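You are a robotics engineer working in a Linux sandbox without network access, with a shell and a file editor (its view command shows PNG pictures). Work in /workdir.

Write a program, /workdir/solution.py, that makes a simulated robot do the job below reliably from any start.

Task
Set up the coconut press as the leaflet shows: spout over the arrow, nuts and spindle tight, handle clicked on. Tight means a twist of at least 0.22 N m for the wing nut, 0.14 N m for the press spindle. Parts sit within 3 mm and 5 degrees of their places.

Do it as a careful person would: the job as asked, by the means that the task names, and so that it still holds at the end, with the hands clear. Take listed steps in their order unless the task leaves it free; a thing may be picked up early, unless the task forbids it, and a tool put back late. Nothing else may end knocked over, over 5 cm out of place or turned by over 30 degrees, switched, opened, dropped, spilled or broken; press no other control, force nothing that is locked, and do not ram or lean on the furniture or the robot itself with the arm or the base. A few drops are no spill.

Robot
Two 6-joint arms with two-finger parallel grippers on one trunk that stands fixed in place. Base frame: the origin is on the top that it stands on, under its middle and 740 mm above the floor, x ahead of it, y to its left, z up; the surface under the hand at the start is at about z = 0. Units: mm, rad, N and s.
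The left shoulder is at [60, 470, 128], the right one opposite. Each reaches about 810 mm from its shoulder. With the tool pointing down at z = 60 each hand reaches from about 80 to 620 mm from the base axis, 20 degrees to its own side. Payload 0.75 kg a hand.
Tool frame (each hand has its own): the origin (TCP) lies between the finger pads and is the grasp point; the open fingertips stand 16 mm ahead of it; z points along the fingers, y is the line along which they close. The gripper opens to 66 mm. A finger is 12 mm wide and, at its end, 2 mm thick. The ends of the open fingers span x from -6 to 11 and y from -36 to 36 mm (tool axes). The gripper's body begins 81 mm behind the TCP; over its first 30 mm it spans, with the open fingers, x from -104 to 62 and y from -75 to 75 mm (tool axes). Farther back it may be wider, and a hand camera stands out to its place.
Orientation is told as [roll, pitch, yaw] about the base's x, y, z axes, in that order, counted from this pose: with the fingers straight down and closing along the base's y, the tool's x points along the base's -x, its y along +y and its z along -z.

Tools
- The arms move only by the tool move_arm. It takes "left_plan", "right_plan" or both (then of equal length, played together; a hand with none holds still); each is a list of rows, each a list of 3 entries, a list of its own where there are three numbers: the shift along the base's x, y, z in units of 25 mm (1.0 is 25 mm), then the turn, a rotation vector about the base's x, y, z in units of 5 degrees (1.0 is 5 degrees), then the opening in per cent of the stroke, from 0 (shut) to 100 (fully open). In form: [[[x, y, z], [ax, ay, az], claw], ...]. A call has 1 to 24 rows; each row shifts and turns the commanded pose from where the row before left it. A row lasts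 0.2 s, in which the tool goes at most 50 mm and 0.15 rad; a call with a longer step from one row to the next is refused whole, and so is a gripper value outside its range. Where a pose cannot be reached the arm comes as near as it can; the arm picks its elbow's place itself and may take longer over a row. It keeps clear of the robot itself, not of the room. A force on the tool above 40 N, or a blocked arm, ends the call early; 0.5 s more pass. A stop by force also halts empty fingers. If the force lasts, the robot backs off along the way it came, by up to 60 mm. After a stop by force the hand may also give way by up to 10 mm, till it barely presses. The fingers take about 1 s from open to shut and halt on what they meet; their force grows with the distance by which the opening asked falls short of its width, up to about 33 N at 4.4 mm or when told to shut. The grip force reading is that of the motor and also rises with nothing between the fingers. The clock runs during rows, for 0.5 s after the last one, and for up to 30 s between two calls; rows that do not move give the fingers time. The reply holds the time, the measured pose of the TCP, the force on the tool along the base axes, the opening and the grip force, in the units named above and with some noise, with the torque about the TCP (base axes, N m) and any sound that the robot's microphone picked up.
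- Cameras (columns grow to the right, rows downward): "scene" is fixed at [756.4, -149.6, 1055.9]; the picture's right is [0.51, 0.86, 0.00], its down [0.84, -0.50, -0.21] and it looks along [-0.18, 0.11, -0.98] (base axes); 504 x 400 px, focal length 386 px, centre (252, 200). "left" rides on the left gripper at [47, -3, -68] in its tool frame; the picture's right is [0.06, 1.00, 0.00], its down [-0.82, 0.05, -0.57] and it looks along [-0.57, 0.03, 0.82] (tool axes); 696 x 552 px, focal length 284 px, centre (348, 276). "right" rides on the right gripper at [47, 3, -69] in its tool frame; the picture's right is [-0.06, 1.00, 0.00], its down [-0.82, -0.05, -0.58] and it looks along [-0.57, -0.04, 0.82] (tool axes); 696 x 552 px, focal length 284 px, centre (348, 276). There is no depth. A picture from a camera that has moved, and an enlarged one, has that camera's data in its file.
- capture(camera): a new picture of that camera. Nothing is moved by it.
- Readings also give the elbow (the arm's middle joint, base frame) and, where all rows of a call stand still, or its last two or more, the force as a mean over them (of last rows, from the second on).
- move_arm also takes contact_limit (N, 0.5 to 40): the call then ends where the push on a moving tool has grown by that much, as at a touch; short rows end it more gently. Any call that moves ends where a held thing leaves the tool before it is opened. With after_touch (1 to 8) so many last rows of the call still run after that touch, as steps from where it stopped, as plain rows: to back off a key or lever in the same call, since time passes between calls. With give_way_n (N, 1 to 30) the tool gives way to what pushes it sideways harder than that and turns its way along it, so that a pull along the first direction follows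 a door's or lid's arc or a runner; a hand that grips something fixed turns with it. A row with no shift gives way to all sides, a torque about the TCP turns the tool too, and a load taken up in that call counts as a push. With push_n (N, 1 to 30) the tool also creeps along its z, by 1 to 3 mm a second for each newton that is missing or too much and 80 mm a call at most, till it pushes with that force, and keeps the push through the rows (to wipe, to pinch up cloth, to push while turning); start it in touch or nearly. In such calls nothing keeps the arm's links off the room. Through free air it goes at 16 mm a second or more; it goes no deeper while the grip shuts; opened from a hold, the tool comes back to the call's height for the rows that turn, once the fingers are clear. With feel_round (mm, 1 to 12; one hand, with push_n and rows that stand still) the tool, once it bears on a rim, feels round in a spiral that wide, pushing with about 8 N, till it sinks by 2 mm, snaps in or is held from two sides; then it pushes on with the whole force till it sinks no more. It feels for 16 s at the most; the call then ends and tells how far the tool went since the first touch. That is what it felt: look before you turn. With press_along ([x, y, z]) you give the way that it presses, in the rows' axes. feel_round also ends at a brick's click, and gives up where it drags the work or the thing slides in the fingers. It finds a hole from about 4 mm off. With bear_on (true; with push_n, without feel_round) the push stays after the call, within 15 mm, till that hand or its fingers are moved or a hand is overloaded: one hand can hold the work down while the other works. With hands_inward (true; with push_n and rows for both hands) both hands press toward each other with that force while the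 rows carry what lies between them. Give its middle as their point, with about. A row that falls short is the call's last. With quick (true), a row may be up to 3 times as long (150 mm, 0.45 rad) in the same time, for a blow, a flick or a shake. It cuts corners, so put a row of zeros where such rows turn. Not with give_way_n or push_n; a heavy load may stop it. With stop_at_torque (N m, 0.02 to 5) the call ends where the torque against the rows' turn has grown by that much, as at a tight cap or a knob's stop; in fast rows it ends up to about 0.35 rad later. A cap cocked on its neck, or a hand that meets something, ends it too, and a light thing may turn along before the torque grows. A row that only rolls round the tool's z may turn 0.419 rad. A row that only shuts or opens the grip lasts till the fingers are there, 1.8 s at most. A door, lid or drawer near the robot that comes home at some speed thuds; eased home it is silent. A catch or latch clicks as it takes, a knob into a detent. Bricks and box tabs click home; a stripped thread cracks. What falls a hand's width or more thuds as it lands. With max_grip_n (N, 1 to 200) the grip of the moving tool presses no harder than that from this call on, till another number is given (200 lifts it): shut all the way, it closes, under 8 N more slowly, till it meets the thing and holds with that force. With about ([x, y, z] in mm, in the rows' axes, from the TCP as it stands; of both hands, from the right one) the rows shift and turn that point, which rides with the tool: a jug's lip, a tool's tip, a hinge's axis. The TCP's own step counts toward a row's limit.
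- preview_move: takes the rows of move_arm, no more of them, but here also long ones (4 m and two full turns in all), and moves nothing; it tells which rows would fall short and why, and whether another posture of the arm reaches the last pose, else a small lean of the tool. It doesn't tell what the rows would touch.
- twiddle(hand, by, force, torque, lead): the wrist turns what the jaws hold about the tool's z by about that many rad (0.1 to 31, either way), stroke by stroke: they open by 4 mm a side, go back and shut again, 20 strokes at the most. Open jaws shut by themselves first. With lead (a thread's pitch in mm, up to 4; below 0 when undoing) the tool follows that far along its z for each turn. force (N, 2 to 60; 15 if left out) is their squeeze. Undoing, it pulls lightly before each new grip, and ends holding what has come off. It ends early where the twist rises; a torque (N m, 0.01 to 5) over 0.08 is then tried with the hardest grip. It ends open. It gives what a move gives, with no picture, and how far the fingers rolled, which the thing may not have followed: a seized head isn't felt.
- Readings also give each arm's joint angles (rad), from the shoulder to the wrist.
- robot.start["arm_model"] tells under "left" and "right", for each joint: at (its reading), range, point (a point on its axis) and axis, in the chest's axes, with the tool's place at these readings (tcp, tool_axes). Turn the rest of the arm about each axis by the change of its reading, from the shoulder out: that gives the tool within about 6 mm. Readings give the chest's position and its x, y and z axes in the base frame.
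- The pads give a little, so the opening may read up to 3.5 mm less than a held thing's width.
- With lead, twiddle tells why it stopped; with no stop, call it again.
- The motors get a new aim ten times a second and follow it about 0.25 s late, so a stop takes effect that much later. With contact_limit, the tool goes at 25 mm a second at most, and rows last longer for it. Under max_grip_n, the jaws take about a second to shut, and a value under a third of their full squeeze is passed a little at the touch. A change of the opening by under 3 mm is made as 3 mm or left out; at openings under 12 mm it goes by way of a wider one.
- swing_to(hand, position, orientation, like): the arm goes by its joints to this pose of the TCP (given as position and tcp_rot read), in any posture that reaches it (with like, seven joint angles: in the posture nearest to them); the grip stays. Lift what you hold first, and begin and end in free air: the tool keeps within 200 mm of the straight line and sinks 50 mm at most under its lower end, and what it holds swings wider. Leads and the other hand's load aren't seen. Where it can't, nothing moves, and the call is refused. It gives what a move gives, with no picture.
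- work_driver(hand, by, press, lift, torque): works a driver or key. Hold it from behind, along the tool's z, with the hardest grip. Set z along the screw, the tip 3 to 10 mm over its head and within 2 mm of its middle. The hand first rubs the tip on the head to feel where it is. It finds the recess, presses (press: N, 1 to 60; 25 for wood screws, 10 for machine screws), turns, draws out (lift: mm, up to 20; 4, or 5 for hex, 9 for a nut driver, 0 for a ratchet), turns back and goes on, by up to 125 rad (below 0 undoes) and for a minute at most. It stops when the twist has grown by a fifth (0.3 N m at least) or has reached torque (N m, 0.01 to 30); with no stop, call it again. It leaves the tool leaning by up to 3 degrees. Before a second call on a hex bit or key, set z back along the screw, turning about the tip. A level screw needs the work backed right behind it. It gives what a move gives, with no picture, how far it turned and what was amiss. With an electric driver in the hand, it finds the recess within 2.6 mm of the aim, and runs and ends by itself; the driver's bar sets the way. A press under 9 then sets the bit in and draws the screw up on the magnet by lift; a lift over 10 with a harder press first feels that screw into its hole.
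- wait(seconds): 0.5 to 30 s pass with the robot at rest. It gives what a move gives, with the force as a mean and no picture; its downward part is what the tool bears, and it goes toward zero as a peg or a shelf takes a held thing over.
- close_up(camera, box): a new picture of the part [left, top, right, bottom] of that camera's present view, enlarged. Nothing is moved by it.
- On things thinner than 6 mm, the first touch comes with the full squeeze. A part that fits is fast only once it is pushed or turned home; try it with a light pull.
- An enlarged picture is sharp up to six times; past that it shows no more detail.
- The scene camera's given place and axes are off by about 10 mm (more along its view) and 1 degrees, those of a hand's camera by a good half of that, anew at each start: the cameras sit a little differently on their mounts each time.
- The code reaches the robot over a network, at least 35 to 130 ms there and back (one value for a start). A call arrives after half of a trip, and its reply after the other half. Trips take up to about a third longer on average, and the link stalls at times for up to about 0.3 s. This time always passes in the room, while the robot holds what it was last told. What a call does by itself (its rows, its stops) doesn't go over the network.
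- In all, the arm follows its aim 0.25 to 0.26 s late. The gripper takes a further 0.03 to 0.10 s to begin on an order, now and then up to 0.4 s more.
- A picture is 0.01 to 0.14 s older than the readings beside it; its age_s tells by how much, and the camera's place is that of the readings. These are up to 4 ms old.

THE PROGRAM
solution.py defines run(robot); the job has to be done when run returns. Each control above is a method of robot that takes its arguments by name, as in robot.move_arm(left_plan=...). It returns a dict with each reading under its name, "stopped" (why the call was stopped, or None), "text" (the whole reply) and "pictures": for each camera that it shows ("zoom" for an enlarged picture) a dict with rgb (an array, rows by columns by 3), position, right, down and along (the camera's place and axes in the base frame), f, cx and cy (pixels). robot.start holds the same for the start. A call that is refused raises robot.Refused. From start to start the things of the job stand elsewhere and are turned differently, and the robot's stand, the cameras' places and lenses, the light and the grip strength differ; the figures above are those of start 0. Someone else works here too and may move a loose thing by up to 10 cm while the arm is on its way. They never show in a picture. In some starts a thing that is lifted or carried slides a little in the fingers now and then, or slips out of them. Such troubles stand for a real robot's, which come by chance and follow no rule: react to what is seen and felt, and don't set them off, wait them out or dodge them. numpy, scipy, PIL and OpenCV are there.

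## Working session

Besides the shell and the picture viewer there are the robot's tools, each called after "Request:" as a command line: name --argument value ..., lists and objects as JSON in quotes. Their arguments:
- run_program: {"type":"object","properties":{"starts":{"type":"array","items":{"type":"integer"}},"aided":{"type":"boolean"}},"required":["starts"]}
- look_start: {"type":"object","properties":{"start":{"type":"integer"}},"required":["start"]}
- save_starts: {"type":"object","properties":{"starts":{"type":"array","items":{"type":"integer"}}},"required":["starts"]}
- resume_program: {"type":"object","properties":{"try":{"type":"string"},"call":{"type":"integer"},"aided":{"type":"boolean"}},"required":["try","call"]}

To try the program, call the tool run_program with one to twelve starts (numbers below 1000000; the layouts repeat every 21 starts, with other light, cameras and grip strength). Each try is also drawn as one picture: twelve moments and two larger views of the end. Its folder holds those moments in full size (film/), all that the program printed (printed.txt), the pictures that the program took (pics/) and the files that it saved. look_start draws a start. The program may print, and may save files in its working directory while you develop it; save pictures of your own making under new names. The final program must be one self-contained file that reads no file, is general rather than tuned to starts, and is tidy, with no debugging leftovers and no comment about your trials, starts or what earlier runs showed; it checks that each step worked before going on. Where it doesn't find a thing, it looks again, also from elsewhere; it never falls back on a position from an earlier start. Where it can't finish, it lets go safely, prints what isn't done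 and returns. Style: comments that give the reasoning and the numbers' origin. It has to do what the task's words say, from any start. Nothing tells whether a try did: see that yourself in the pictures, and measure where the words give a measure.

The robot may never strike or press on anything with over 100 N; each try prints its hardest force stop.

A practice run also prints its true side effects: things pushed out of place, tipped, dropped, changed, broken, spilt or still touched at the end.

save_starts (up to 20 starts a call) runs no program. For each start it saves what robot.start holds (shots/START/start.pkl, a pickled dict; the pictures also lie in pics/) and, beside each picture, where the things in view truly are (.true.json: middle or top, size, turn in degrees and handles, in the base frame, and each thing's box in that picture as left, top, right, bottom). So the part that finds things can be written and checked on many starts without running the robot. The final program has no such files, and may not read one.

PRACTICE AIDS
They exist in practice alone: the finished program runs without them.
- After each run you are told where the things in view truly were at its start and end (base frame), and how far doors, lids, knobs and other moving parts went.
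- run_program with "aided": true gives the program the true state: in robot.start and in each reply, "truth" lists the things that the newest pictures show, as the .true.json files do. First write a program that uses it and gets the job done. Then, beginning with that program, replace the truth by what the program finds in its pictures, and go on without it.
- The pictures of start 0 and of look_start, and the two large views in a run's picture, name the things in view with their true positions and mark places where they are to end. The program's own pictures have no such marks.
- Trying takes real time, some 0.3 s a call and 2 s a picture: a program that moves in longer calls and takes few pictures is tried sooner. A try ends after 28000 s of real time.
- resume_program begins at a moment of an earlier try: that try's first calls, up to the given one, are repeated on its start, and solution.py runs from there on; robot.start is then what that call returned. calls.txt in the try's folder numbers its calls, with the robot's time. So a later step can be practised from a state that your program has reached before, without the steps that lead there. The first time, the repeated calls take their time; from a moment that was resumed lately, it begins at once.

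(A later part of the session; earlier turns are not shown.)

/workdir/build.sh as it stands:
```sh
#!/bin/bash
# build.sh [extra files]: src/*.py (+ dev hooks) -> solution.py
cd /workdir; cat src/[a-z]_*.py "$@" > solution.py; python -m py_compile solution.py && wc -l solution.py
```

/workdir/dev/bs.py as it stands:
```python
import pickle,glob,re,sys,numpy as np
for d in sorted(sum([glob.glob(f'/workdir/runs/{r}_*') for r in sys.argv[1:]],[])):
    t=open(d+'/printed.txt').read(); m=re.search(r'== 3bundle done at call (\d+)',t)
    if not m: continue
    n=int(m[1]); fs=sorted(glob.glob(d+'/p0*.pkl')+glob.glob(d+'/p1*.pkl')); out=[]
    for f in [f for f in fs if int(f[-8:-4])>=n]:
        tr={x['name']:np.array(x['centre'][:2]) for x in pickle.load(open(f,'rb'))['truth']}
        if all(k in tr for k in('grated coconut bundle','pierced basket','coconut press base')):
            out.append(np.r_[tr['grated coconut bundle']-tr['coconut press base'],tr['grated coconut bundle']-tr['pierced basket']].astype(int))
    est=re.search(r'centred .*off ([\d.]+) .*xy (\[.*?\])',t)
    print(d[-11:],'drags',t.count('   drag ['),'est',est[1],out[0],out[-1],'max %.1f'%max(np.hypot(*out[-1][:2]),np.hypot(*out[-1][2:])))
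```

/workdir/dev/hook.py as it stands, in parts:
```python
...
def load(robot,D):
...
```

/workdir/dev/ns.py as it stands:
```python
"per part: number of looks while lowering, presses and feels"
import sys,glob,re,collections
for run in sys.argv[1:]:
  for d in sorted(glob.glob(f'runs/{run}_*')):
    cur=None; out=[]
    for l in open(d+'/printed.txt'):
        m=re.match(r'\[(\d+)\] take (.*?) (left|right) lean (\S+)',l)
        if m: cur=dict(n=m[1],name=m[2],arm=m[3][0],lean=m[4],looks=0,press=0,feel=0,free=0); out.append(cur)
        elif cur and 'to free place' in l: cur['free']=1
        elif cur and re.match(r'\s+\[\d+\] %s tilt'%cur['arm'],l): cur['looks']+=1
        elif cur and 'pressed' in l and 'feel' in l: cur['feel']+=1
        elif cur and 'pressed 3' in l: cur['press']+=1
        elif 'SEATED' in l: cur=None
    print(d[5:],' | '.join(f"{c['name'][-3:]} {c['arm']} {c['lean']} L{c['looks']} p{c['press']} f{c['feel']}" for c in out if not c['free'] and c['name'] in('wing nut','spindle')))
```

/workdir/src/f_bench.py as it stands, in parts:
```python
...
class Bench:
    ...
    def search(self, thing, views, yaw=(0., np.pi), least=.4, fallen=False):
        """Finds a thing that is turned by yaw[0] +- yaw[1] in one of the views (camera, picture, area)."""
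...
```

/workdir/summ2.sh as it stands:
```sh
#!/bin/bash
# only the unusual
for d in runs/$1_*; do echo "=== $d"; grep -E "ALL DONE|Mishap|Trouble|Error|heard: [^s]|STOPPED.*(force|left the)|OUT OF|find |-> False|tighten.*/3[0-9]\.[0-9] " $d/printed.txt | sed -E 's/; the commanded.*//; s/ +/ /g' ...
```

```bash
cd /workdir; ./summ2.sh 081; python dev/ns.py 081; python dev/bs.py 081; python dev/cr.py 081 | grep nut; grep -h "tighten" runs/081_*/printed.txt | sed -E 's/.*drag ([0-9.]+):.* ([0-9.]+\/[0-9.]+ [0-9.]+\/[0-9.]+ [0-9.]+\/[0-9.]+ ->.*)/\1 \2/' | cut -c1-110
```

```text
=== runs/081_start228
Mishap: the basket is not where it was.
[131] find basket
ALL DONE
=== runs/081_start232
ALL DONE
=== runs/081_start233
 [182] STOPPED stopped in row 5 (right hand): the held thing left the tool
Mishap: the right arm was stopped in row 5 (right hand): the held thing left the tool
[188] find basket
ALL DONE
=== runs/081_start234
 [783] tighten drag 0.09: 0.11/20.9 0.08/20.9 0.16/20.9 0.20/20.9 0.11/21.1 0.23/21.1 0.15/21.1 0.04/20.9 0.16/20.7 0.20/20.7 0.22/20.9 0.15/10.3 0.29/10.1 0.33/9.9 0.14/
ALL DONE
=== runs/081_start235
 [435] tighten drag 0.10: 0.07/23.8 0.04/23.8 0.08/23.8 0.03/23.8 0.01/23.8 0.01/23.8 0.09/24.2 0.29/24.4 0.40/24.6 0.39/24.6 0.52/24.6 [450] STOPPED stopped in row 1 (ri
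ALL DONE
=== runs/081_start236
ALL DONE
=== runs/081_start237
ALL DONE
=== runs/081_start238
ALL DONE
=== runs/081_start239
ALL DONE
=== runs/081_start240
ALL DONE
=== runs/081_start241
ALL DONE
=== runs/081_start242
 [702] STOPPED stopped in row 6 (left hand): the held thing left the tool
Mishap: the left arm was stopped in row 6 (left hand): the held thing left the tool
[708] find spindle
ALL DONE
081_start228 nut l 20/0 L6 p1 f0 | nut l 0/0 L3 p0 f0 | dle l 10/0 L4 p1 f0
081_start232 nut l 25/0 L3 p0 f0 | nut l 10/0 L3 p0 f0 | dle l 20/0 L3 p0 f0
081_start233 nut l 25/0 L4 p1 f0 | nut l 10/0 L3 p0 f0 | dle l 20/0 L3 p0 f0
081_start234 nut l 35/0 L3 p0 f0 | nut l 25/0 L3 p0 f0 | dle l 30/0 L3 p0 f0
081_start235 nut l 25/0 L3 p0 f0 | nut l 0/0 L3 p0 f0 | dle l 20/0 L3 p0 f0
081_start236 nut l 25/0 L3 p0 f0 | nut l 5/0 L3 p0 f0 | dle l 20/0 L3 p0 f0
081_start237 nut l 25/0 L3 p0 f0 | nut l 0/0 L3 p0 f0 | dle l 20/0 L3 p0 f0
081_start238 nut l 25/0 L7 p0 f1 | nut l 0/0 L3 p0 f0 | dle l 20/0 L3 p0 f0
081_start239 nut l 30/0 L3 p0 f0 | nut l 5/0 L3 p0 f0 | dle l 20/0 L3 p0 f0
081_start240 nut l 30/0 L3 p0 f0 | nut l 0/0 L3 p0 f0 | dle l 20/0 L3 p0 f0
081_start241 nut l 25/0 L3 p0 f0 | nut l 5/0 L3 p0 f0 | dle l 20/0 L3 p0 f0
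081_start242 nut l 25/0 L3 p0 f0 | nut l 0/0 L3 p0 f0 | dle l 20/0 L0 p0 f0 | dle l 20/0 L3 p0 f0
81_start228 drags 5 est 1.2 [-1 -2  0 -2] [-1 -2 -1 -2] max 2.2
81_start232 drags 2 est 0.6 [-1  0  0  0] [-1  0  0  0] max 1.0
81_start233 drags 3 est 1.4 [ 0 -2  0 -1] [ 0 -2  0 -2] max 2.0
81_start234 drags 4 est 1.4 [-1  1  0  0] [-2  0 -1  0] max 2.0
81_start235 drags 4 est 0.8 [1 0 1 0] [1 0 1 0] max 1.0
81_start236 drags 2 est 0.2 [1 0 0 0] [ 1  0  0 -1] max 1.0
81_start237 drags 4 est 0.4 [0 0 0 0] [0 0 0 0] max 0.0
81_start238 drags 4 est 1.4 [2 0 0 0] [ 2  0  1 -1] max 2.0
81_start239 drags 2 est 0.5 [ 0  0  0 -1] [ 0  0  0 -1] max 1.0
81_start240 drags 2 est 0.4 [1 1 1 1] [1 1 1 0] max 1.4
81_start241 drags 2 est 0.7 [ 0  0 -1 -1] [ 0  0  0 -1] max 1.0
81_start242 drags 3 est 0.6 [1 0 0 0] [ 1  0  0 -1] max 1.0
081_start228 wing nut [] 1.5 1.8 2.3 2.4 2.7 [1.7 0.1 2.1]
081_start238 wing nut [6] 0.1 0.3 0.5 2.2 2.4 2.2 [ 2.1 -0.1 -0.7]
0.08 0.37/24.4 0.40/24.4 0.47/24.4 -> True lean 0
0.07 0.08/24.1 0.11/24.1 0.47/24.1 -> True lean 1
0.05 0.28/9.6 0.24/9.6 0.34/9.6 -> True lean 1
0.09 0.10/23.8 0.09/23.8 0.55/24.6 -> True lean 1
0.08 0.13/24.2 0.41/24.6 0.46/24.6 -> True lean 0
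0.08 0.29/9.5 0.30/9.5 0.36/9.5 -> True lean 4
0.07 0.31/25.0 0.33/25.1 0.44/25.3 -> True lean 0
0.10 0.38/24.5 0.43/24.5 0.54/24.6 -> True lean 1
0.09 0.33/9.4 0.34/9.4 0.48/9.6 -> True lean 2
0.08 0.36/24.1 0.40/24.3 0.43/24.7 -> True lean 1
0.06 0.07/23.9 0.15/24.3 0.42/24.8 -> True lean 0
0.09 0.29/10.1 0.33/9.9 0.14/0.0 -> False lean 11
0.09 0.32/10.3 0.31/10.3 0.38/10.6 -> True lean 8
   [435] tighten drag 0.10: 0.07/23.8 0.04/23.8 0.08/23.8 0.03/23.8 0.01/23.8 0.01/23.8 0.09/24.2 0.29/24.4 0.
0.07 0.32/24.0 0.41/24.0 0.45/24.2 -> True lean 1
0.07 0.31/9.6 0.29/9.6 0.42/9.6 -> True lean 4
0.09 0.30/24.3 0.40/24.5 0.45/24.5 -> True lean 1
0.07 0.06/24.1 0.34/24.8 0.51/25.4 -> True lean 0
   [738] tighten drag 0.07: 0.28/9.5 0.34/9.5 -> True lean 1
0.08 0.12/24.5 0.39/24.8 0.42/25.1 -> True lean 0
0.10 0.35/24.8 0.42/25.1 0.48/25.4 -> True lean 0
0.09 0.31/9.6 0.29/9.6 0.40/9.6 -> True lean 6
0.09 0.32/24.5 0.39/24.8 0.47/25.0 -> True lean 0
0.08 0.34/24.7 0.41/24.7 0.49/24.7 -> True lean 1
0.07 0.30/9.5 0.31/9.5 0.45/9.9 -> True lean 4
0.09 0.31/24.8 0.37/25.2 0.44/25.2 -> True lean 1
0.08 0.07/24.1 0.10/24.1 0.49/24.5 -> True lean 0
0.09 0.33/9.4 0.34/9.4 0.46/9.4 -> True lean 1
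0.08 0.29/24.5 0.36/24.8 0.44/25.0 -> True lean 1
0.08 0.08/23.9 0.34/24.8 0.46/25.1 -> True lean 1
0.08 0.30/9.5 0.32/9.5 0.51/9.7 -> True lean 4
0.08 0.40/25.2 0.41/25.2 0.51/25.2 -> True lean 0
0.07 0.11/24.1 0.37/24.5 0.43/24.5 -> True lean 0
0.06 0.30/10.1 0.30/10.1 0.35/10.1 -> True lean 6
0.09 0.39/25.0 0.40/25.2 0.46/25.4 -> True lean 0
0.08 0.19/24.5 0.40/24.7 0.50/25.2 -> True lean 0
0.07 0.33/9.6 0.31/9.6 0.39/9.6 -> True lean 2
```

```bash
cd /workdir && grep -A4 "\[435\] tighten" runs/081_start235/printed.txt | cut -c1-420; grep -E "^44[5-9]|^45[0-3]" runs/081_start235/trace.txt; grep -B3 -A8 "\[783\] tighten" runs/081_start234/printed.txt | cut -c1-400
```

```text
   [435] tighten drag 0.10: 0.07/23.8 0.04/23.8 0.08/23.8 0.03/23.8 0.01/23.8 0.01/23.8 0.09/24.2 0.29/24.4 0.40/24.6 0.39/24.6 0.52/24.6   [450] STOPPED stopped in row 1 (right hand): the held thing left the tool; the commanded pose is now the measured one
 -> True lean 0
   [453] SEATED wing nut tilt 0.3 yaw 0.0 off 0.2 h 0.2 xy [-0.  -0.1] TRUE rel [ -7. -72. 162.] yaw -73.0 tilt 0
== 6nut done at call 454, sim 749s real 1034s
[454] take wing nut left lean 0/0 at [579.3 335.4  29. ]
445 right rows 1 p [353.4 -43.  180.9] f [-0.7 -2.   1. ] tq [-0.09, -0.02, 0.09] gap 24.2 1.0
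446 right rows 1 p [353.9 -43.2 181.2] f [0.9 0.  3.5] tq [-0.07, 0.01, 0.29] gap 24.4 2.7
447 right rows 1 p [353.7 -43.1 181.2] f [ 0.2 -1.8  5.6] tq [0.05, -0.03, 0.4] gap 24.6 2.5
448 right rows 1 p [353.6 -43.3 181.2] f [-1.  -2.5  1.7] tq [0.04, 0.07, 0.39] gap 24.6 2.5
449 right rows 1 p [353.6 -43.4 181.2] f [ 1.1 -2.6  3.3] tq [0.08, -0.17, 0.51] gap 24.6 2.3
450 right rows 1 p [353.6 -43.5 182. ] f [-1.4  0.9 -1.3] tq [-0.07, 0.02, 0.01] gap 24.4 1.3
452 right rows 1 p [353.6 -43.6 185. ] f [-3.  -4.8 -2. ] tq [0.07, 0.0, -0.01] gap 47.2 0.0
   [780] STOPPED stopped in row 7 (right hand): the torque grew by the amount asked; the commanded pose is now the measured one
   stroke False q5 0.49 twist -0.08 gap 31.1
   [783] SEATED spindle tilt 0.5 yaw 0.0 off 0.4 h -0.5 xy [ 0.7 -0.4] TRUE rel [  0.   1. 158.] yaw -61.0 tilt 0
   [783] tighten drag 0.09: 0.11/20.9 0.08/20.9 0.16/20.9 0.20/20.9 0.11/21.1 0.23/21.1 0.15/21.1 0.04/20.9 0.16/20.7 0.20/20.7 0.22/20.9 0.15/10.3 0.29/10.1 0.33/9.9 0.14/0.0 -> False lean 11
   [810] SEATED spindle tilt 0.7 yaw 0.0 off 0.2 h -1.3 xy [ 0.7 -0.2] TRUE rel [  0.   0. 158.] yaw -63.0 tilt 0
   [816] STOPPED stopped in row 2 (right hand): the torque grew by the amount asked; the commanded pose is now the measured one
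   stroke False q5 -0.98 twist -0.10 gap 31.1
   [819] SEATED spindle tilt 0.7 yaw 0.0 off 0.3 h -0.7 xy [ 0.8 -0.1] TRUE rel [  0.   0. 158.] yaw -66.0 tilt 0
   [819] tighten drag 0.09: 0.26/10.3 0.31/10.3 0.32/10.3 0.31/10.3 0.38/10.6 -> True lean 8
   [832] SEATED spindle tilt 0.6 yaw 0.0 off 0.4 h -0.8 xy [ 0.8 -0. ] TRUE rel [  0.   0. 158.] yaw -76.0 tilt 0
== 8spindle done at call 833, sim 1199s real 1774s
[833] take handle left lean 30/0 at [465.8 187.3  29. ]
```

```bash
cd /workdir && ./build.sh && cp solution.py tmp/solution_082.py && cp -r src tmp/src_082 && awk 'length>120' solution.py | wc -l; grep -nE "open\(|pickle|truth|imwrite|print\(" solution.py; python -m pyflakes solution.py 2>&1 | head
```

```text
2242 solution.py
0
1774:                print(f'Mishap: {trouble}.')
2205:                print(f'Mishap: {trouble}.')
2225:            print('The hands could not be taken clear.')
2239:        print('The press is set up.')
2241:        print(f"Gave up: {trouble}. Not done: {', '.join([thing.name for thing in left] + ['the last check'])}.")
python3.13: No module named pyflakes
```

Request:
run_program --starts '[243,244,245,246,247,248,249,250,251,252,253,254]'

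```text
start 243: the program ran to its end; ended at 1239 s after 842 calls; force stops 0; side effects: none; picture: runs/082_start243/film.png
truly, at the start (base frame, mm): coconut press base middle [527.0, 70.0, 80.0], turned 97.0 degrees; drip pan middle [573.0, -202.0, 23.0], turned 175.0 degrees; pierced basket middle [480.0, -328.0, 45.0], turned 89.0 degrees; grated coconut bundle middle [384.0, -326.0, 28.0], turned 16.0 degrees; pressing plate middle [573.0, -356.0, 28.0], turned 102.0 degrees; cross beam middle [653.0, 313.0, 41.0], turned 85.0 degrees; wing nut middle [567.0, 256.0, 40.0], turned 85.0 degrees; wing nut middle [574.0, 331.0, 40.0], turned 85.0 degrees; press spindle middle [501.0, 408.0, 49.0], turned 85.0 degrees; red press handle middle [471.0, 300.0, 37.0], turned 85.0 degrees; coconut press leaflet middle [178.0, 47.0, 133.0], turned 86.0 degrees; press parts board middle [566.0, -259.0, 5.0], turned 89.0 degrees
truly, at the end (base frame, mm): coconut press base middle [356.0, 28.0, 80.0], turned 86.0 degrees; drip pan middle [371.0, 27.0, 31.0], turned 86.0 degrees; pierced basket middle [357.0, 28.0, 57.0], turned 160.0 degrees; pressing plate middle [356.0, 27.0, 95.0], turned 155.0 degrees; cross beam middle [357.0, 27.0, 145.0], turned 86.0 degrees; wing nut middle [351.0, -44.0, 162.0], turned 8.0 degrees; wing nut middle [361.0, 99.0, 162.0], turned 13.0 degrees; press spindle middle [357.0, 27.0, 158.0], turned 11.0 degrees; red press handle middle [357.0, 27.0, 196.0], turned 101.0 degrees; press parts rack middle [555.0, 342.0, 15.0], turned 85.0 degrees; press parts board middle [566.0, -259.0, 5.0], turned 89.0 degrees
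Mishap: the left arm was stopped in row 8 (left hand): the held thing left the tool; the commanded pose is now the measured one.
The press is set up.

start 244: the program ran to its end; ended at 1230 s after 807 calls; force stops 0; side effects: none; picture: runs/082_start244/film.png
truly, at the start (base frame, mm): coconut press base middle [511.0, 76.0, 80.0], turned 93.0 degrees; drip pan middle [635.0, -149.0, 23.0], turned -87.0 degrees; pierced basket middle [367.0, -299.0, 41.0], turned 63.0 degrees; grated coconut bundle middle [462.0, -194.0, 38.0], turned 88.0 degrees; pressing plate middle [569.0, -347.0, 28.0], turned -14.0 degrees; cross beam middle [659.0, 330.0, 41.0], turned 88.0 degrees; wing nut middle [577.0, 267.0, 40.0], turned 88.0 degrees; wing nut middle [580.0, 342.0, 40.0], turned 88.0 degrees; press spindle middle [502.0, 414.0, 49.0], turned 88.0 degrees; red press handle middle [479.0, 305.0, 37.0], turned 88.0 degrees; coconut press leaflet middle [182.0, 47.0, 133.0], turned 94.0 degrees; press parts board middle [545.0, -257.0, 5.0], turned 88.0 degrees
truly, at the end (base frame, mm): coconut press base middle [355.0, 33.0, 80.0], turned 92.0 degrees; drip pan middle [370.0, 33.0, 31.0], turned 92.0 degrees; pierced basket middle [355.0, 34.0, 57.0], turned 171.0 degrees; grated coconut bundle middle [356.0, 33.0, 50.0], turned 147.0 degrees; pressing plate middle [355.0, 34.0, 95.0], turned 28.0 degrees; cross beam middle [356.0, 33.0, 145.0], turned 92.0 degrees; wing nut middle [352.0, 105.0, 162.0], turned 22.0 degrees; wing nut middle [358.0, -38.0, 162.0], turned 2.0 degrees; press spindle middle [356.0, 33.0, 158.0], turned 66.0 degrees; red press handle middle [356.0, 33.0, 196.0], turned 155.0 degrees; press parts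 rack middle [560.0, 353.0, 15.0], turned 88.0 degrees; press parts board middle [545.0, -257.0, 5.0], turned 88.0 degrees
The press is set up.

start 245: the program ran to its end; ended at 1219 s after 827 calls; force stops 0; side effects: none; picture: runs/082_start245/film.png
truly, at the start (base frame, mm): coconut press base middle [519.0, 77.0, 80.0], turned 87.0 degrees; drip pan middle [604.0, -168.0, 23.0], turned 100.0 degrees; pierced basket middle [405.0, -316.0, 45.0], turned -85.0 degrees; grated coconut bundle middle [499.0, -329.0, 38.0], turned -122.0 degrees; pressing plate middle [631.0, -347.0, 28.0], turned -93.0 degrees; cross beam middle [627.0, 312.0, 41.0], turned 88.0 degrees; wing nut middle [545.0, 250.0, 40.0], turned 88.0 degrees; wing nut middle [548.0, 325.0, 40.0], turned 88.0 degrees; press spindle middle [470.0, 397.0, 49.0], turned 88.0 degrees; red press handle middle [447.0, 288.0, 37.0], turned 88.0 degrees; coconut press leaflet middle [188.0, 48.0, 133.0], turned 96.0 degrees; press parts board middle [533.0, -270.0, 5.0], turned 92.0 degrees; press parts rack middle [528.0, 335.0, 15.0], turned 88.0 degrees
truly, at the end (base frame, mm): coconut press base middle [364.0, 23.0, 80.0], turned 96.0 degrees; drip pan middle [378.0, 24.0, 31.0], turned 97.0 degrees; pierced basket middle [364.0, 23.0, 57.0], turned 26.0 degrees; pressing plate middle [364.0, 24.0, 95.0], turned -57.0 degrees; cross beam middle [364.0, 24.0, 145.0], turned 96.0 degrees; wing nut middle [372.0, -48.0, 162.0], turned -17.0 degrees; wing nut middle [356.0, 95.0, 162.0], turned 24.0 degrees; press spindle middle [364.0, 24.0, 158.0], turned 49.0 degrees; red press handle middle [364.0, 24.0, 196.0], turned 139.0 degrees; press parts rack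 middle [528.0, 335.0, 15.0], turned 88.0 degrees; press parts board middle [533.0, -270.0, 5.0], turned 92.0 degrees
Mishap: the left arm was stopped in row 7 (left hand): the held thing left the tool; the commanded pose is now the measured one.
The press is set up.

start 246: the program ran to its end; ended at 1395 s after 898 calls; force stops 0; side effects: none; picture: runs/082_start246/film.png
truly, at the start (base frame, mm): coconut press base middle [512.0, 75.0, 80.0], turned 96.0 degrees; drip pan middle [624.0, -151.0, 23.0], turned -112.0 degrees; pierced basket middle [407.0, -312.0, 45.0], turned 96.0 degrees; grated coconut bundle middle [466.0, -178.0, 38.0], turned 87.0 degrees; pressing plate middle [608.0, -352.0, 28.0], turned -33.0 degrees; cross beam middle [644.0, 323.0, 41.0], turned 93.0 degrees; wing nut middle [567.0, 254.0, 40.0], turned 93.0 degrees; wing nut middle [564.0, 329.0, 40.0], turned 93.0 degrees; press spindle middle [481.0, 395.0, 49.0], turned 93.0 degrees; red press handle middle [466.0, 285.0, 37.0], turned 93.0 degrees; coconut press leaflet middle [208.0, 50.0, 133.0], turned 90.0 degrees; press parts board middle [548.0, -242.0, 5.0], turned 87.0 degrees
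truly, at the end (base frame, mm): coconut press base middle [380.0, 26.0, 80.0], turned 90.0 degrees; drip pan middle [394.0, 26.0, 31.0], turned 90.0 degrees; pierced basket middle [380.0, 27.0, 57.0], turned 160.0 degrees; pressing plate middle [381.0, 26.0, 95.0], turned -102.0 degrees; cross beam middle [380.0, 26.0, 145.0], turned 90.0 degrees; wing nut middle [380.0, 98.0, 162.0], turned 29.0 degrees; wing nut middle [380.0, -46.0, 162.0], turned 5.0 degrees; press spindle middle [380.0, 26.0, 158.0], turned 1.0 degrees; red press handle middle [380.0, 26.0, 196.0], turned 91.0 degrees; press parts rack middle [543.0, 338.0, 15.0], turned 93.0 degrees; press parts board middle [548.0, -242.0, 5.0], turned 87.0 degrees
Mishap: the pan is not where it was.
Mishap: the right arm was stopped in row 8 (right hand): the held thing left the tool; the commanded pose is now the measured one.
Mishap: the right arm was stopped in row 7 (right hand): the held thing left the tool; the commanded pose is now the measured one.
The press is set up.

start 247: the program ran to its end; ended at 1225 s after 822 calls; force stops 0; side effects: none; picture: runs/082_start247/film.png
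truly, at the start (base frame, mm): coconut press base middle [519.0, 87.0, 80.0], turned 90.0 degrees; drip pan middle [657.0, -183.0, 23.0], turned 36.0 degrees; pierced basket middle [418.0, -281.0, 45.0], turned -60.0 degrees; grated coconut bundle middle [461.0, -188.0, 38.0], turned 87.0 degrees; pressing plate middle [567.0, -336.0, 28.0], turned -113.0 degrees; cross beam middle [652.0, 322.0, 41.0], turned 91.0 degrees; wing nut middle [573.0, 256.0, 40.0], turned 91.0 degrees; wing nut middle [572.0, 331.0, 40.0], turned 91.0 degrees; press spindle middle [491.0, 400.0, 49.0], turned 91.0 degrees; red press handle middle [473.0, 290.0, 37.0], turned 91.0 degrees; coconut press leaflet middle [196.0, 58.0, 133.0], turned 88.0 degrees; press parts board middle [542.0, -253.0, 5.0], turned 87.0 degrees; press parts rack middle [552.0, 341.0, 15.0], turned 91.0 degrees
truly, at the end (base frame, mm): coconut press base middle [366.0, 31.0, 80.0], turned 88.0 degrees; drip pan middle [380.0, 30.0, 31.0], turned 88.0 degrees; pierced basket middle [366.0, 31.0, 57.0], turned -106.0 degrees; grated coconut bundle middle [365.0, 31.0, 50.0], turned 146.0 degrees; pressing plate middle [366.0, 31.0, 95.0], turned -160.0 degrees; cross beam middle [365.0, 31.0, 145.0], turned 88.0 degrees; wing nut middle [368.0, 103.0, 162.0], turned 26.0 degrees; wing nut middle [363.0, -41.0, 162.0], turned 14.0 degrees; press spindle middle [365.0, 31.0, 158.0], turned 54.0 degrees; red press handle middle [365.0, 31.0, 196.0], turned 144.0 degrees; press parts rack middle [552.0, 341.0, 15.0], turned 91.0 degrees; press parts board middle [542.0, -253.0, 5.0], turned 87.0 degrees
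Mishap: the wing nut is not where it was.
The press is set up.

start 248: the program ran to its end; ended at 1115 s after 731 calls; force stops 0; side effects: none; picture: runs/082_start248/film.png
truly, at the start (base frame, mm): coconut press base middle [513.0, 69.0, 80.0], turned 95.0 degrees; drip pan middle [662.0, -174.0, 23.0], turned 104.0 degrees; pierced basket middle [420.0, -343.0, 45.0], turned 87.0 degrees; grated coconut bundle middle [510.0, -338.0, 38.0], turned -42.0 degrees; pressing plate middle [619.0, -348.0, 28.0], turned 43.0 degrees; cross beam middle [658.0, 334.0, 41.0], turned 91.0 degrees; wing nut middle [578.0, 268.0, 40.0], turned 91.0 degrees; wing nut middle [577.0, 343.0, 40.0], turned 91.0 degrees; press spindle middle [497.0, 412.0, 49.0], turned 91.0 degrees; red press handle middle [478.0, 302.0, 37.0], turned 91.0 degrees; coconut press leaflet middle [202.0, 80.0, 133.0], turned 91.0 degrees; press parts board middle [543.0, -245.0, 5.0], turned 88.0 degrees
truly, at the end (base frame, mm): coconut press base middle [368.0, 29.0, 80.0], turned 90.0 degrees; drip pan middle [383.0, 29.0, 31.0], turned 90.0 degrees; pierced basket middle [368.0, 29.0, 57.0], turned -167.0 degrees; pressing plate middle [369.0, 30.0, 95.0], turned -3.0 degrees; cross beam middle [368.0, 29.0, 145.0], turned 91.0 degrees; wing nut middle [368.0, 101.0, 162.0], turned 21.0 degrees; wing nut middle [369.0, -43.0, 162.0], turned -3.0 degrees; press spindle middle [368.0, 29.0, 158.0], turned 28.0 degrees; red press handle middle [368.0, 29.0, 196.0], turned 118.0 degrees; press parts rack middle [557.0, 353.0, 15.0], turned 91.0 degrees; press parts board middle [543.0, -245.0, 5.0], turned 88.0 degrees
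The press is set up.

start 249: the program ran to its end; ended at 1315 s after 826 calls; force stops 0; side effects: none; picture: runs/082_start249/film.png
truly, at the start (base frame, mm): coconut press base middle [509.0, 55.0, 80.0], turned 85.0 degrees; drip pan middle [549.0, -157.0, 23.0], turned -18.0 degrees; pierced basket middle [469.0, -301.0, 45.0], turned -16.0 degrees; grated coconut bundle middle [347.0, -306.0, 28.0], turned -167.0 degrees; pressing plate middle [562.0, -339.0, 28.0], turned 96.0 degrees; cross beam middle [642.0, 287.0, 41.0], turned 89.0 degrees; wing nut middle [560.0, 223.0, 40.0], turned 89.0 degrees; wing nut middle [562.0, 298.0, 40.0], turned 89.0 degrees; press spindle middle [483.0, 370.0, 49.0], turned 89.0 degrees; red press handle middle [461.0, 260.0, 37.0], turned 89.0 degrees; coconut press leaflet middle [187.0, 49.0, 133.0], turned 87.0 degrees; press parts board middle [530.0, -235.0, 5.0], turned 90.0 degrees; press parts rack middle [542.0, 309.0, 15.0], turned 89.0 degrees
truly, at the end (base frame, mm): coconut press base middle [352.0, 24.0, 80.0], turned 88.0 degrees; drip pan middle [367.0, 24.0, 31.0], turned 88.0 degrees; pierced basket middle [352.0, 25.0, 57.0], turned 87.0 degrees; grated coconut bundle middle [352.0, 23.0, 50.0], turned 158.0 degrees; pressing plate middle [351.0, 24.0, 95.0], turned 154.0 degrees; cross beam middle [352.0, 24.0, 145.0], turned 87.0 degrees; wing nut middle [355.0, 96.0, 162.0], turned 25.0 degrees; wing nut middle [350.0, -48.0, 162.0], turned -7.0 degrees; press spindle middle [352.0, 24.0, 158.0], turned 47.0 degrees; red press handle middle [352.0, 24.0, 196.0], turned 138.0 degrees; press parts rack middle [542.0, 309.0, 15.0], turned 89.0 degrees; press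 parts board middle [530.0, -235.0, 5.0], turned 90.0 degrees
Mishap: the left arm was stopped in row 9 (left hand): the held thing left the tool; the commanded pose is now the measured one.
Mishap: the left arm was stopped in row 8 (left hand): the held thing left the tool; the commanded pose is now the measured one.
The press is set up.

start 250: the program ran to its end; ended at 1312 s after 867 calls; force stops 0; side effects: none; picture: runs/082_start250/film.png
truly, at the start (base frame, mm): coconut press base middle [515.0, 67.0, 80.0], turned 96.0 degrees; drip pan middle [637.0, -161.0, 23.0], turned -153.0 degrees; pierced basket middle [382.0, -298.0, 45.0], turned -133.0 degrees; grated coconut bundle middle [517.0, -184.0, 38.0], turned -88.0 degrees; pressing plate middle [593.0, -318.0, 28.0], turned -104.0 degrees; cross beam middle [654.0, 304.0, 41.0], turned 88.0 degrees; wing nut middle [571.0, 242.0, 40.0], turned 88.0 degrees; wing nut middle [574.0, 317.0, 40.0], turned 88.0 degrees; press spindle middle [497.0, 390.0, 49.0], turned 88.0 degrees; red press handle middle [473.0, 281.0, 37.0], turned 88.0 degrees; coconut press leaflet middle [185.0, 39.0, 133.0], turned 95.0 degrees; press parts board middle [530.0, -235.0, 5.0], turned 90.0 degrees
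truly, at the end (base frame, mm): coconut press base middle [361.0, 30.0, 80.0], turned 94.0 degrees; drip pan middle [376.0, 32.0, 31.0], turned 95.0 degrees; pierced basket middle [361.0, 30.0, 57.0], turned -115.0 degrees; pressing plate middle [360.0, 30.0, 95.0], turned -56.0 degrees; cross beam middle [361.0, 31.0, 145.0], turned 94.0 degrees; wing nut middle [366.0, -42.0, 162.0], turned 5.0 degrees; wing nut middle [355.0, 102.0, 162.0], turned 26.0 degrees; press spindle middle [361.0, 31.0, 158.0], turned 41.0 degrees; red press handle middle [361.0, 31.0, 196.0], turned 130.0 degrees; press parts rack middle [555.0, 328.0, 15.0], turned 88.0 degrees; press parts board middle [530.0, -235.0, 5.0], turned 90.0 degrees
Mishap: the pan is not where it was.
Mishap: the right arm was stopped in row 6 (right hand): the held thing left the tool; the commanded pose is now the measured one.
The press is set up.

start 251: the program ran to its end; ended at 1186 s after 798 calls; force stops 0; side effects: none; picture: runs/082_start251/film.png
truly, at the start (base frame, mm): coconut press base middle [528.0, 74.0, 80.0], turned 89.0 degrees; drip pan middle [657.0, -171.0, 23.0], turned 115.0 degrees; pierced basket middle [437.0, -335.0, 45.0], turned 147.0 degrees; grated coconut bundle middle [445.0, -175.0, 38.0], turned 90.0 degrees; pressing plate middle [611.0, -353.0, 28.0], turned -13.0 degrees; cross beam middle [631.0, 313.0, 41.0], turned 89.0 degrees; wing nut middle [550.0, 250.0, 40.0], turned 89.0 degrees; wing nut middle [551.0, 325.0, 40.0], turned 89.0 degrees; press spindle middle [473.0, 396.0, 49.0], turned 89.0 degrees; red press handle middle [451.0, 287.0, 37.0], turned 89.0 degrees; coconut press leaflet middle [174.0, 28.0, 133.0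], turned 93.0 degrees; press parts board middle [530.0, -235.0, 5.0], turned 90.0 degrees
truly, at the end (base frame, mm): coconut press base middle [344.0, 21.0, 80.0], turned 93.0 degrees; drip pan middle [359.0, 23.0, 31.0], turned 93.0 degrees; pierced basket middle [345.0, 21.0, 57.0], turned -150.0 degrees; pressing plate middle [345.0, 22.0, 95.0], turned 49.0 degrees; cross beam middle [345.0, 22.0, 145.0], turned 93.0 degrees; wing nut middle [349.0, -51.0, 162.0], turned 1.0 degrees; wing nut middle [340.0, 93.0, 162.0], turned 18.0 degrees; press spindle middle [345.0, 22.0, 158.0], turned 59.0 degrees; red press handle middle [345.0, 22.0, 196.0], turned 149.0 degrees; press parts rack middle [531.0, 335.0, 15.0], turned 89.0 degrees; press parts board middle [530.0, -235.0, 5.0], turned 90.0 degrees
The press is set up.

start 252: the program ran to its end; ended at 1313 s after 798 calls; force stops 0; side effects: none; picture: runs/082_start252/film.png
truly, at the start (base frame, mm): coconut press base middle [500.0, 50.0, 80.0], turned 90.0 degrees; drip pan middle [614.0, -185.0, 23.0], turned 90.0 degrees; pierced basket middle [363.0, -310.0, 40.0], turned 53.0 degrees; grated coconut bundle middle [635.0, -81.0, 28.0], turned 158.0 degrees; pressing plate middle [571.0, -330.0, 28.0], turned -142.0 degrees; cross beam middle [639.0, 299.0, 41.0], turned 84.0 degrees; wing nut middle [553.0, 243.0, 40.0], turned 84.0 degrees; wing nut middle [561.0, 318.0, 40.0], turned 84.0 degrees; press spindle middle [489.0, 396.0, 49.0], turned 84.0 degrees; red press handle middle [457.0, 289.0, 37.0], turned 84.0 degrees; coconut press leaflet middle [186.0, 49.0, 133.0], turned 89.0 degrees; press parts board middle [544.0, -240.0, 5.0], turned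 90.0 degrees
truly, at the end (base frame, mm): coconut press base middle [356.0, 18.0, 80.0], turned 90.0 degrees; drip pan middle [370.0, 18.0, 31.0], turned 91.0 degrees; pierced basket middle [356.0, 18.0, 57.0], turned 9.0 degrees; grated coconut bundle middle [355.0, 17.0, 50.0], turned 128.0 degrees; pressing plate middle [357.0, 19.0, 95.0], turned -110.0 degrees; cross beam middle [356.0, 18.0, 145.0], turned 90.0 degrees; wing nut middle [356.0, -54.0, 162.0], turned -3.0 degrees; wing nut middle [356.0, 90.0, 162.0], turned 19.0 degrees; press spindle middle [356.0, 18.0, 158.0], turned 90.0 degrees; red press handle middle [356.0, 18.0, 196.0], turned 89.0 degrees; press parts rack middle [542.0, 330.0, 15.0], turned 84.0 degrees; press parts board middle [544.0, -240.0, 5.0], turned 90.0 degrees
Mishap: the pan is not where it was.
The press is set up.

start 253: the program ran to its end; ended at 1313 s after 871 calls; force stops 0; side effects: none; picture: runs/082_start253/film.png
truly, at the start (base frame, mm): coconut press base middle [530.0, 59.0, 80.0], turned 88.0 degrees; drip pan middle [599.0, -180.0, 23.0], turned 90.0 degrees; pierced basket middle [399.0, -335.0, 45.0], turned -38.0 degrees; grated coconut bundle middle [646.0, -292.0, 38.0], turned 78.0 degrees; pressing plate middle [527.0, -306.0, 28.0], turned 15.0 degrees; cross beam middle [656.0, 329.0, 41.0], turned 92.0 degrees; wing nut middle [578.0, 262.0, 40.0], turned 92.0 degrees; wing nut middle [576.0, 336.0, 40.0], turned 92.0 degrees; press spindle middle [493.0, 404.0, 49.0], turned 92.0 degrees; red press handle middle [477.0, 293.0, 37.0], turned 92.0 degrees; coconut press leaflet middle [178.0, 41.0, 133.0], turned 88.0 degrees; press parts board middle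 [530.0, -235.0, 5.0], turned 90.0 degrees
truly, at the end (base frame, mm): coconut press base middle [347.0, 31.0, 80.0], turned 88.0 degrees; drip pan middle [361.0, 30.0, 31.0], turned 88.0 degrees; pierced basket middle [348.0, 32.0, 57.0], turned 66.0 degrees; grated coconut bundle middle [347.0, 31.0, 50.0], turned 120.0 degrees; pressing plate middle [348.0, 31.0, 95.0], turned -36.0 degrees; cross beam middle [347.0, 32.0, 145.0], turned 88.0 degrees; wing nut middle [349.0, 103.0, 162.0], turned 31.0 degrees; wing nut middle [345.0, -41.0, 162.0], turned 17.0 degrees; press spindle middle [347.0, 32.0, 158.0], turned 31.0 degrees; red press handle middle [347.0, 32.0, 196.0], turned 120.0 degrees; press parts rack middle [555.0, 346.0, 15.0], turned 92.0 degrees; press parts board middle [530.0, -235.0, 5.0], turned 90.0 degrees
Mishap: the right arm was stopped in row 4 (right hand): the held thing left the tool; the commanded pose is now the measured one.
Mishap: the left arm was stopped in row 9 (left hand): the held thing left the tool; the commanded pose is now the measured one.
The press is set up.

start 254: the program ran to its end; ended at 1238 s after 866 calls; force stops 0; side effects: none; picture: runs/082_start254/film.png
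truly, at the start (base frame, mm): coconut press base middle [511.0, 13.0, 80.0], turned 89.0 degrees; drip pan middle [574.0, -207.0, 23.0], turned -103.0 degrees; pierced basket middle [416.0, -317.0, 45.0], turned 13.0 degrees; grated coconut bundle middle [552.0, -352.0, 38.0], turned 175.0 degrees; pressing plate middle [639.0, -368.0, 28.0], turned -70.0 degrees; cross beam middle [630.0, 260.0, 41.0], turned 87.0 degrees; wing nut middle [548.0, 199.0, 40.0], turned 87.0 degrees; wing nut middle [551.0, 274.0, 40.0], turned 87.0 degrees; press spindle middle [474.0, 347.0, 49.0], turned 87.0 degrees; red press handle middle [449.0, 238.0, 37.0], turned 87.0 degrees; coconut press leaflet middle [172.0, 21.0, 133.0], turned 91.0 degrees; press parts board middle [530.0, -285.0, 5.0], turned 90.0 degrees
truly, at the end (base frame, mm): coconut press base middle [342.0, 27.0, 80.0], turned 90.0 degrees; drip pan middle [356.0, 28.0, 31.0], turned 91.0 degrees; pierced basket middle [342.0, 28.0, 57.0], turned 118.0 degrees; grated coconut bundle middle [341.0, 28.0, 50.0], turned -142.0 degrees; pressing plate middle [342.0, 27.0, 95.0], turned -6.0 degrees; cross beam middle [341.0, 28.0, 145.0], turned 90.0 degrees; wing nut middle [341.0, 99.0, 162.0], turned 35.0 degrees; wing nut middle [342.0, -45.0, 162.0], turned 8.0 degrees; press spindle middle [341.0, 28.0, 158.0], turned 14.0 degrees; red press handle middle [341.0, 28.0, 196.0], turned 104.0 degrees; press parts board middle [530.0, -285.0, 5.0], turned 90.0 degrees; press parts rack middle [531.0, 285.0, 15.0], turned 88.0 degrees
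Mishap: the beam is not where it was.
The press is set up.
```

```bash
cd /workdir; cat > tmp/v.py <<'E'
import glob,json,cv2,numpy as np,re
ends=[];buns=[]
for d in sorted(glob.glob('runs/082_*')):
    fs=sorted(glob.glob(d+'/pics/*_zoom.json'),key=lambda f:int(re.search(r'(\d+)_zoom',f)[1])); J=[json.load(open(f)) for f in fs]
    sc=[f for f,j in zip(fs,J) if j['position'][2]>900]
    def tile(f):
        im=cv2.imread(f[:-4]+'png'); im=(255*(im/255.)**.6).astype(np.uint8); im=cv2.resize(im,(440,350)); cv2.putText(im,d[-3:],(5,30),0,1,(0,0,255),2); return im
    ends.append(tile(sc[-2]))
    # the last hand picture over the press before a hand goes for the plate
    near=[k for k,j in enumerate(J) if j['position'][2]<900 and np.linalg.norm((np.array(j['position'])+np.array(j['along'])*(50-j['position'][2])/j['along'][2])[:2]-(360,25))<130]
    runs=np.split(near,np.where(np.diff(near)>1)[0]+1); print(d[-3:],[(re.search(r'(\d+)_zoom',fs[r[0]])[1],len(r)) for r in runs])
cv2.imwrite('tmp/m.png',np.vstack([np.hstack(ends[k:k+4]) for k in (0,4,8)]))
E
python tmp/v.py
```

```text
243 [('131', 3), ('180', 3), ('238', 4), ('314', 6), ('376', 1), ('438', 1), ('460', 4), ('544', 7), ('625', 2), ('718', 9)]
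244 [('154', 2), ('176', 3), ('220', 3), ('268', 1), ('398', 3), ('456', 1), ('477', 4), ('559', 8), ('650', 2), ('716', 8)]
245 [('121', 3), ('165', 3), ('211', 2), ('392', 1), ('419', 4), ('518', 8), ('618', 2), ('718', 8)]
246 [('156', 1), ('188', 3), ('275', 2), ('311', 1), ('520', 1), ('545', 4), ('630', 7), ('706', 2), ('776', 5), ('942', 1)]
247 [('145', 3), ('164', 3), ('212', 1), ('238', 5), ('400', 1), ('429', 4), ('563', 4), ('628', 2), ('698', 8)]
248 [('120', 3), ('160', 5), ('207', 3), ('364', 1), ('391', 4), ('490', 8), ('575', 2), ('641', 9), ('771', 1)]Traceback (most recent call last):
  File "/workdir/tmp/v.py", line 8, in <module>
    ends.append(tile(sc[-2]))
                     ~~^^^^
IndexError: list index out of range
```

View /workdir/tmp/m.png

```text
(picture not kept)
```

View /workdir/runs/082_start249/film.png

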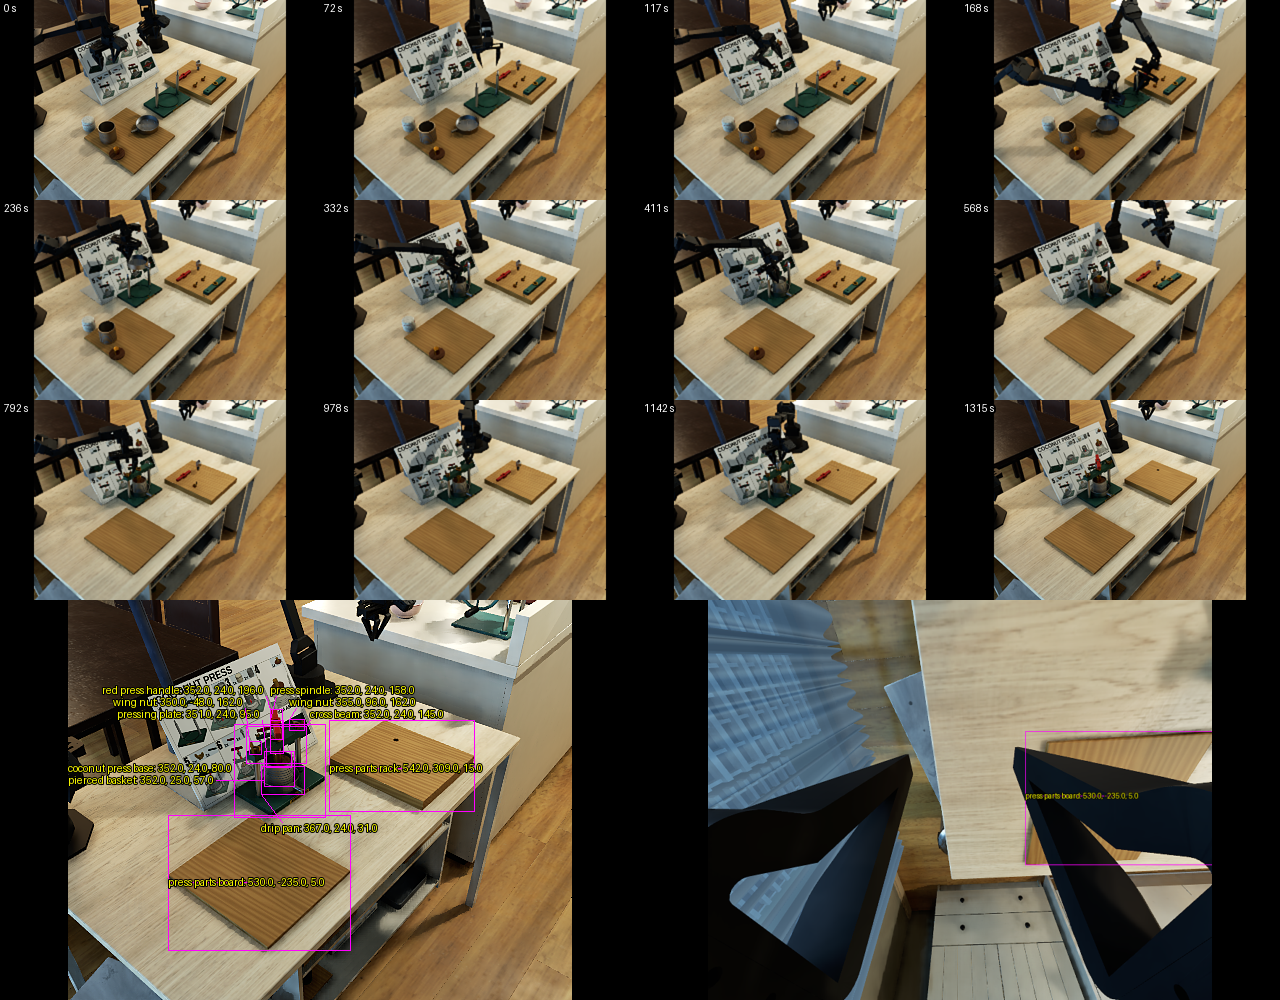

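```bash
cd /workdir && cat > tmp/v.py <<'E'
import glob,json,cv2,numpy as np,re
ends=[];buns=[]
for d in sorted(glob.glob('runs/082_*')):
    fs=sorted(glob.glob(d+'/pics/*_zoom.json'),key=lambda f:int(re.search(r'(\d+)_zoom',f)[1])); J=[json.load(open(f)) for f in fs]
    sc=[f for f,j in zip(fs,J) if j['position']==J[0]['position']]
    def tile(f):
        im=cv2.imread(f[:-4]+'png'); im=(255*(im/255.)**.6).astype(np.uint8); im=cv2.resize(im,(400,318)); cv2.putText(im,d[-3:],(5,30),0,1,(0,0,255),2); return im
    ends.append(tile(sc[-2]))
cv2.imwrite('tmp/m.png',np.vstack([np.hstack(ends[k:k+4]) for k in (0,4,8)]))
E
python tmp/v.py; for s in 243 245 246 248 250 251; do echo $s $(grep -n swing_to runs/082_start$s/calls.txt | cut -d: -f2 | cut -d' ' -f1 | head -12 | tr '\n' ' '); done; grep -E "3bundle|4plate|take plate" runs/081_start23[2-6]/printed.txt | cut -c1-90
```

```text
243 1 3 338 397 404 409 453 473 519 525 530 575
245 1 3 308 352 358 363 434 497 502 508 513 569
246 1 3 87 88 193 194 195 313 314 315 358 422
248 1 3 285 327 335 341 405 464 471 476 482 527
250 1 3 119 120 223 224 225 386 433 438 508 559
251 1 3 346 390 396 401 451 515 521 527 532 578
runs/081_start232/printed.txt:== 3bundle done at call 222, sim 392s real 579s
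runs/081_start232/printed.txt:[222] take plate right lean 15/0 at [ 524.3 -306.2   10. ]
runs/081_start232/printed.txt:== 4plate done at call 260, sim 437s real 628s
runs/081_start233/printed.txt:== 3bundle done at call 333, sim 506s real 706s
runs/081_start233/printed.txt:[333] take plate right lean 20/0 at [ 643.7 -368.7   10. ]
runs/081_start233/printed.txt:== 4plate done at call 370, sim 548s real 757s
runs/081_start234/printed.txt:== 3bundle done at call 263, sim 411s real 605s
runs/081_start234/printed.txt:[263] take plate right lean 15/0 at [ 543.4 -422.4   10. ]
runs/081_start234/printed.txt:== 4plate done at call 307, sim 458s real 659s
runs/081_start235/printed.txt:== 3bundle done at call 250, sim 419s real 596s
runs/081_start235/printed.txt:[250] take plate right lean 20/0 at [ 560.9 -317.5   10. ]
runs/081_start235/printed.txt:== 4plate done at call 287, sim 463s real 646s
runs/081_start236/printed.txt:== 3bundle done at call 258, sim 433s real 616s
runs/081_start236/printed.txt:[258] take plate right lean 30/0 at [ 553.9 -342.4   10. ]
runs/081_start236/printed.txt:== 4plate done at call 303, sim 484s real 673s
```

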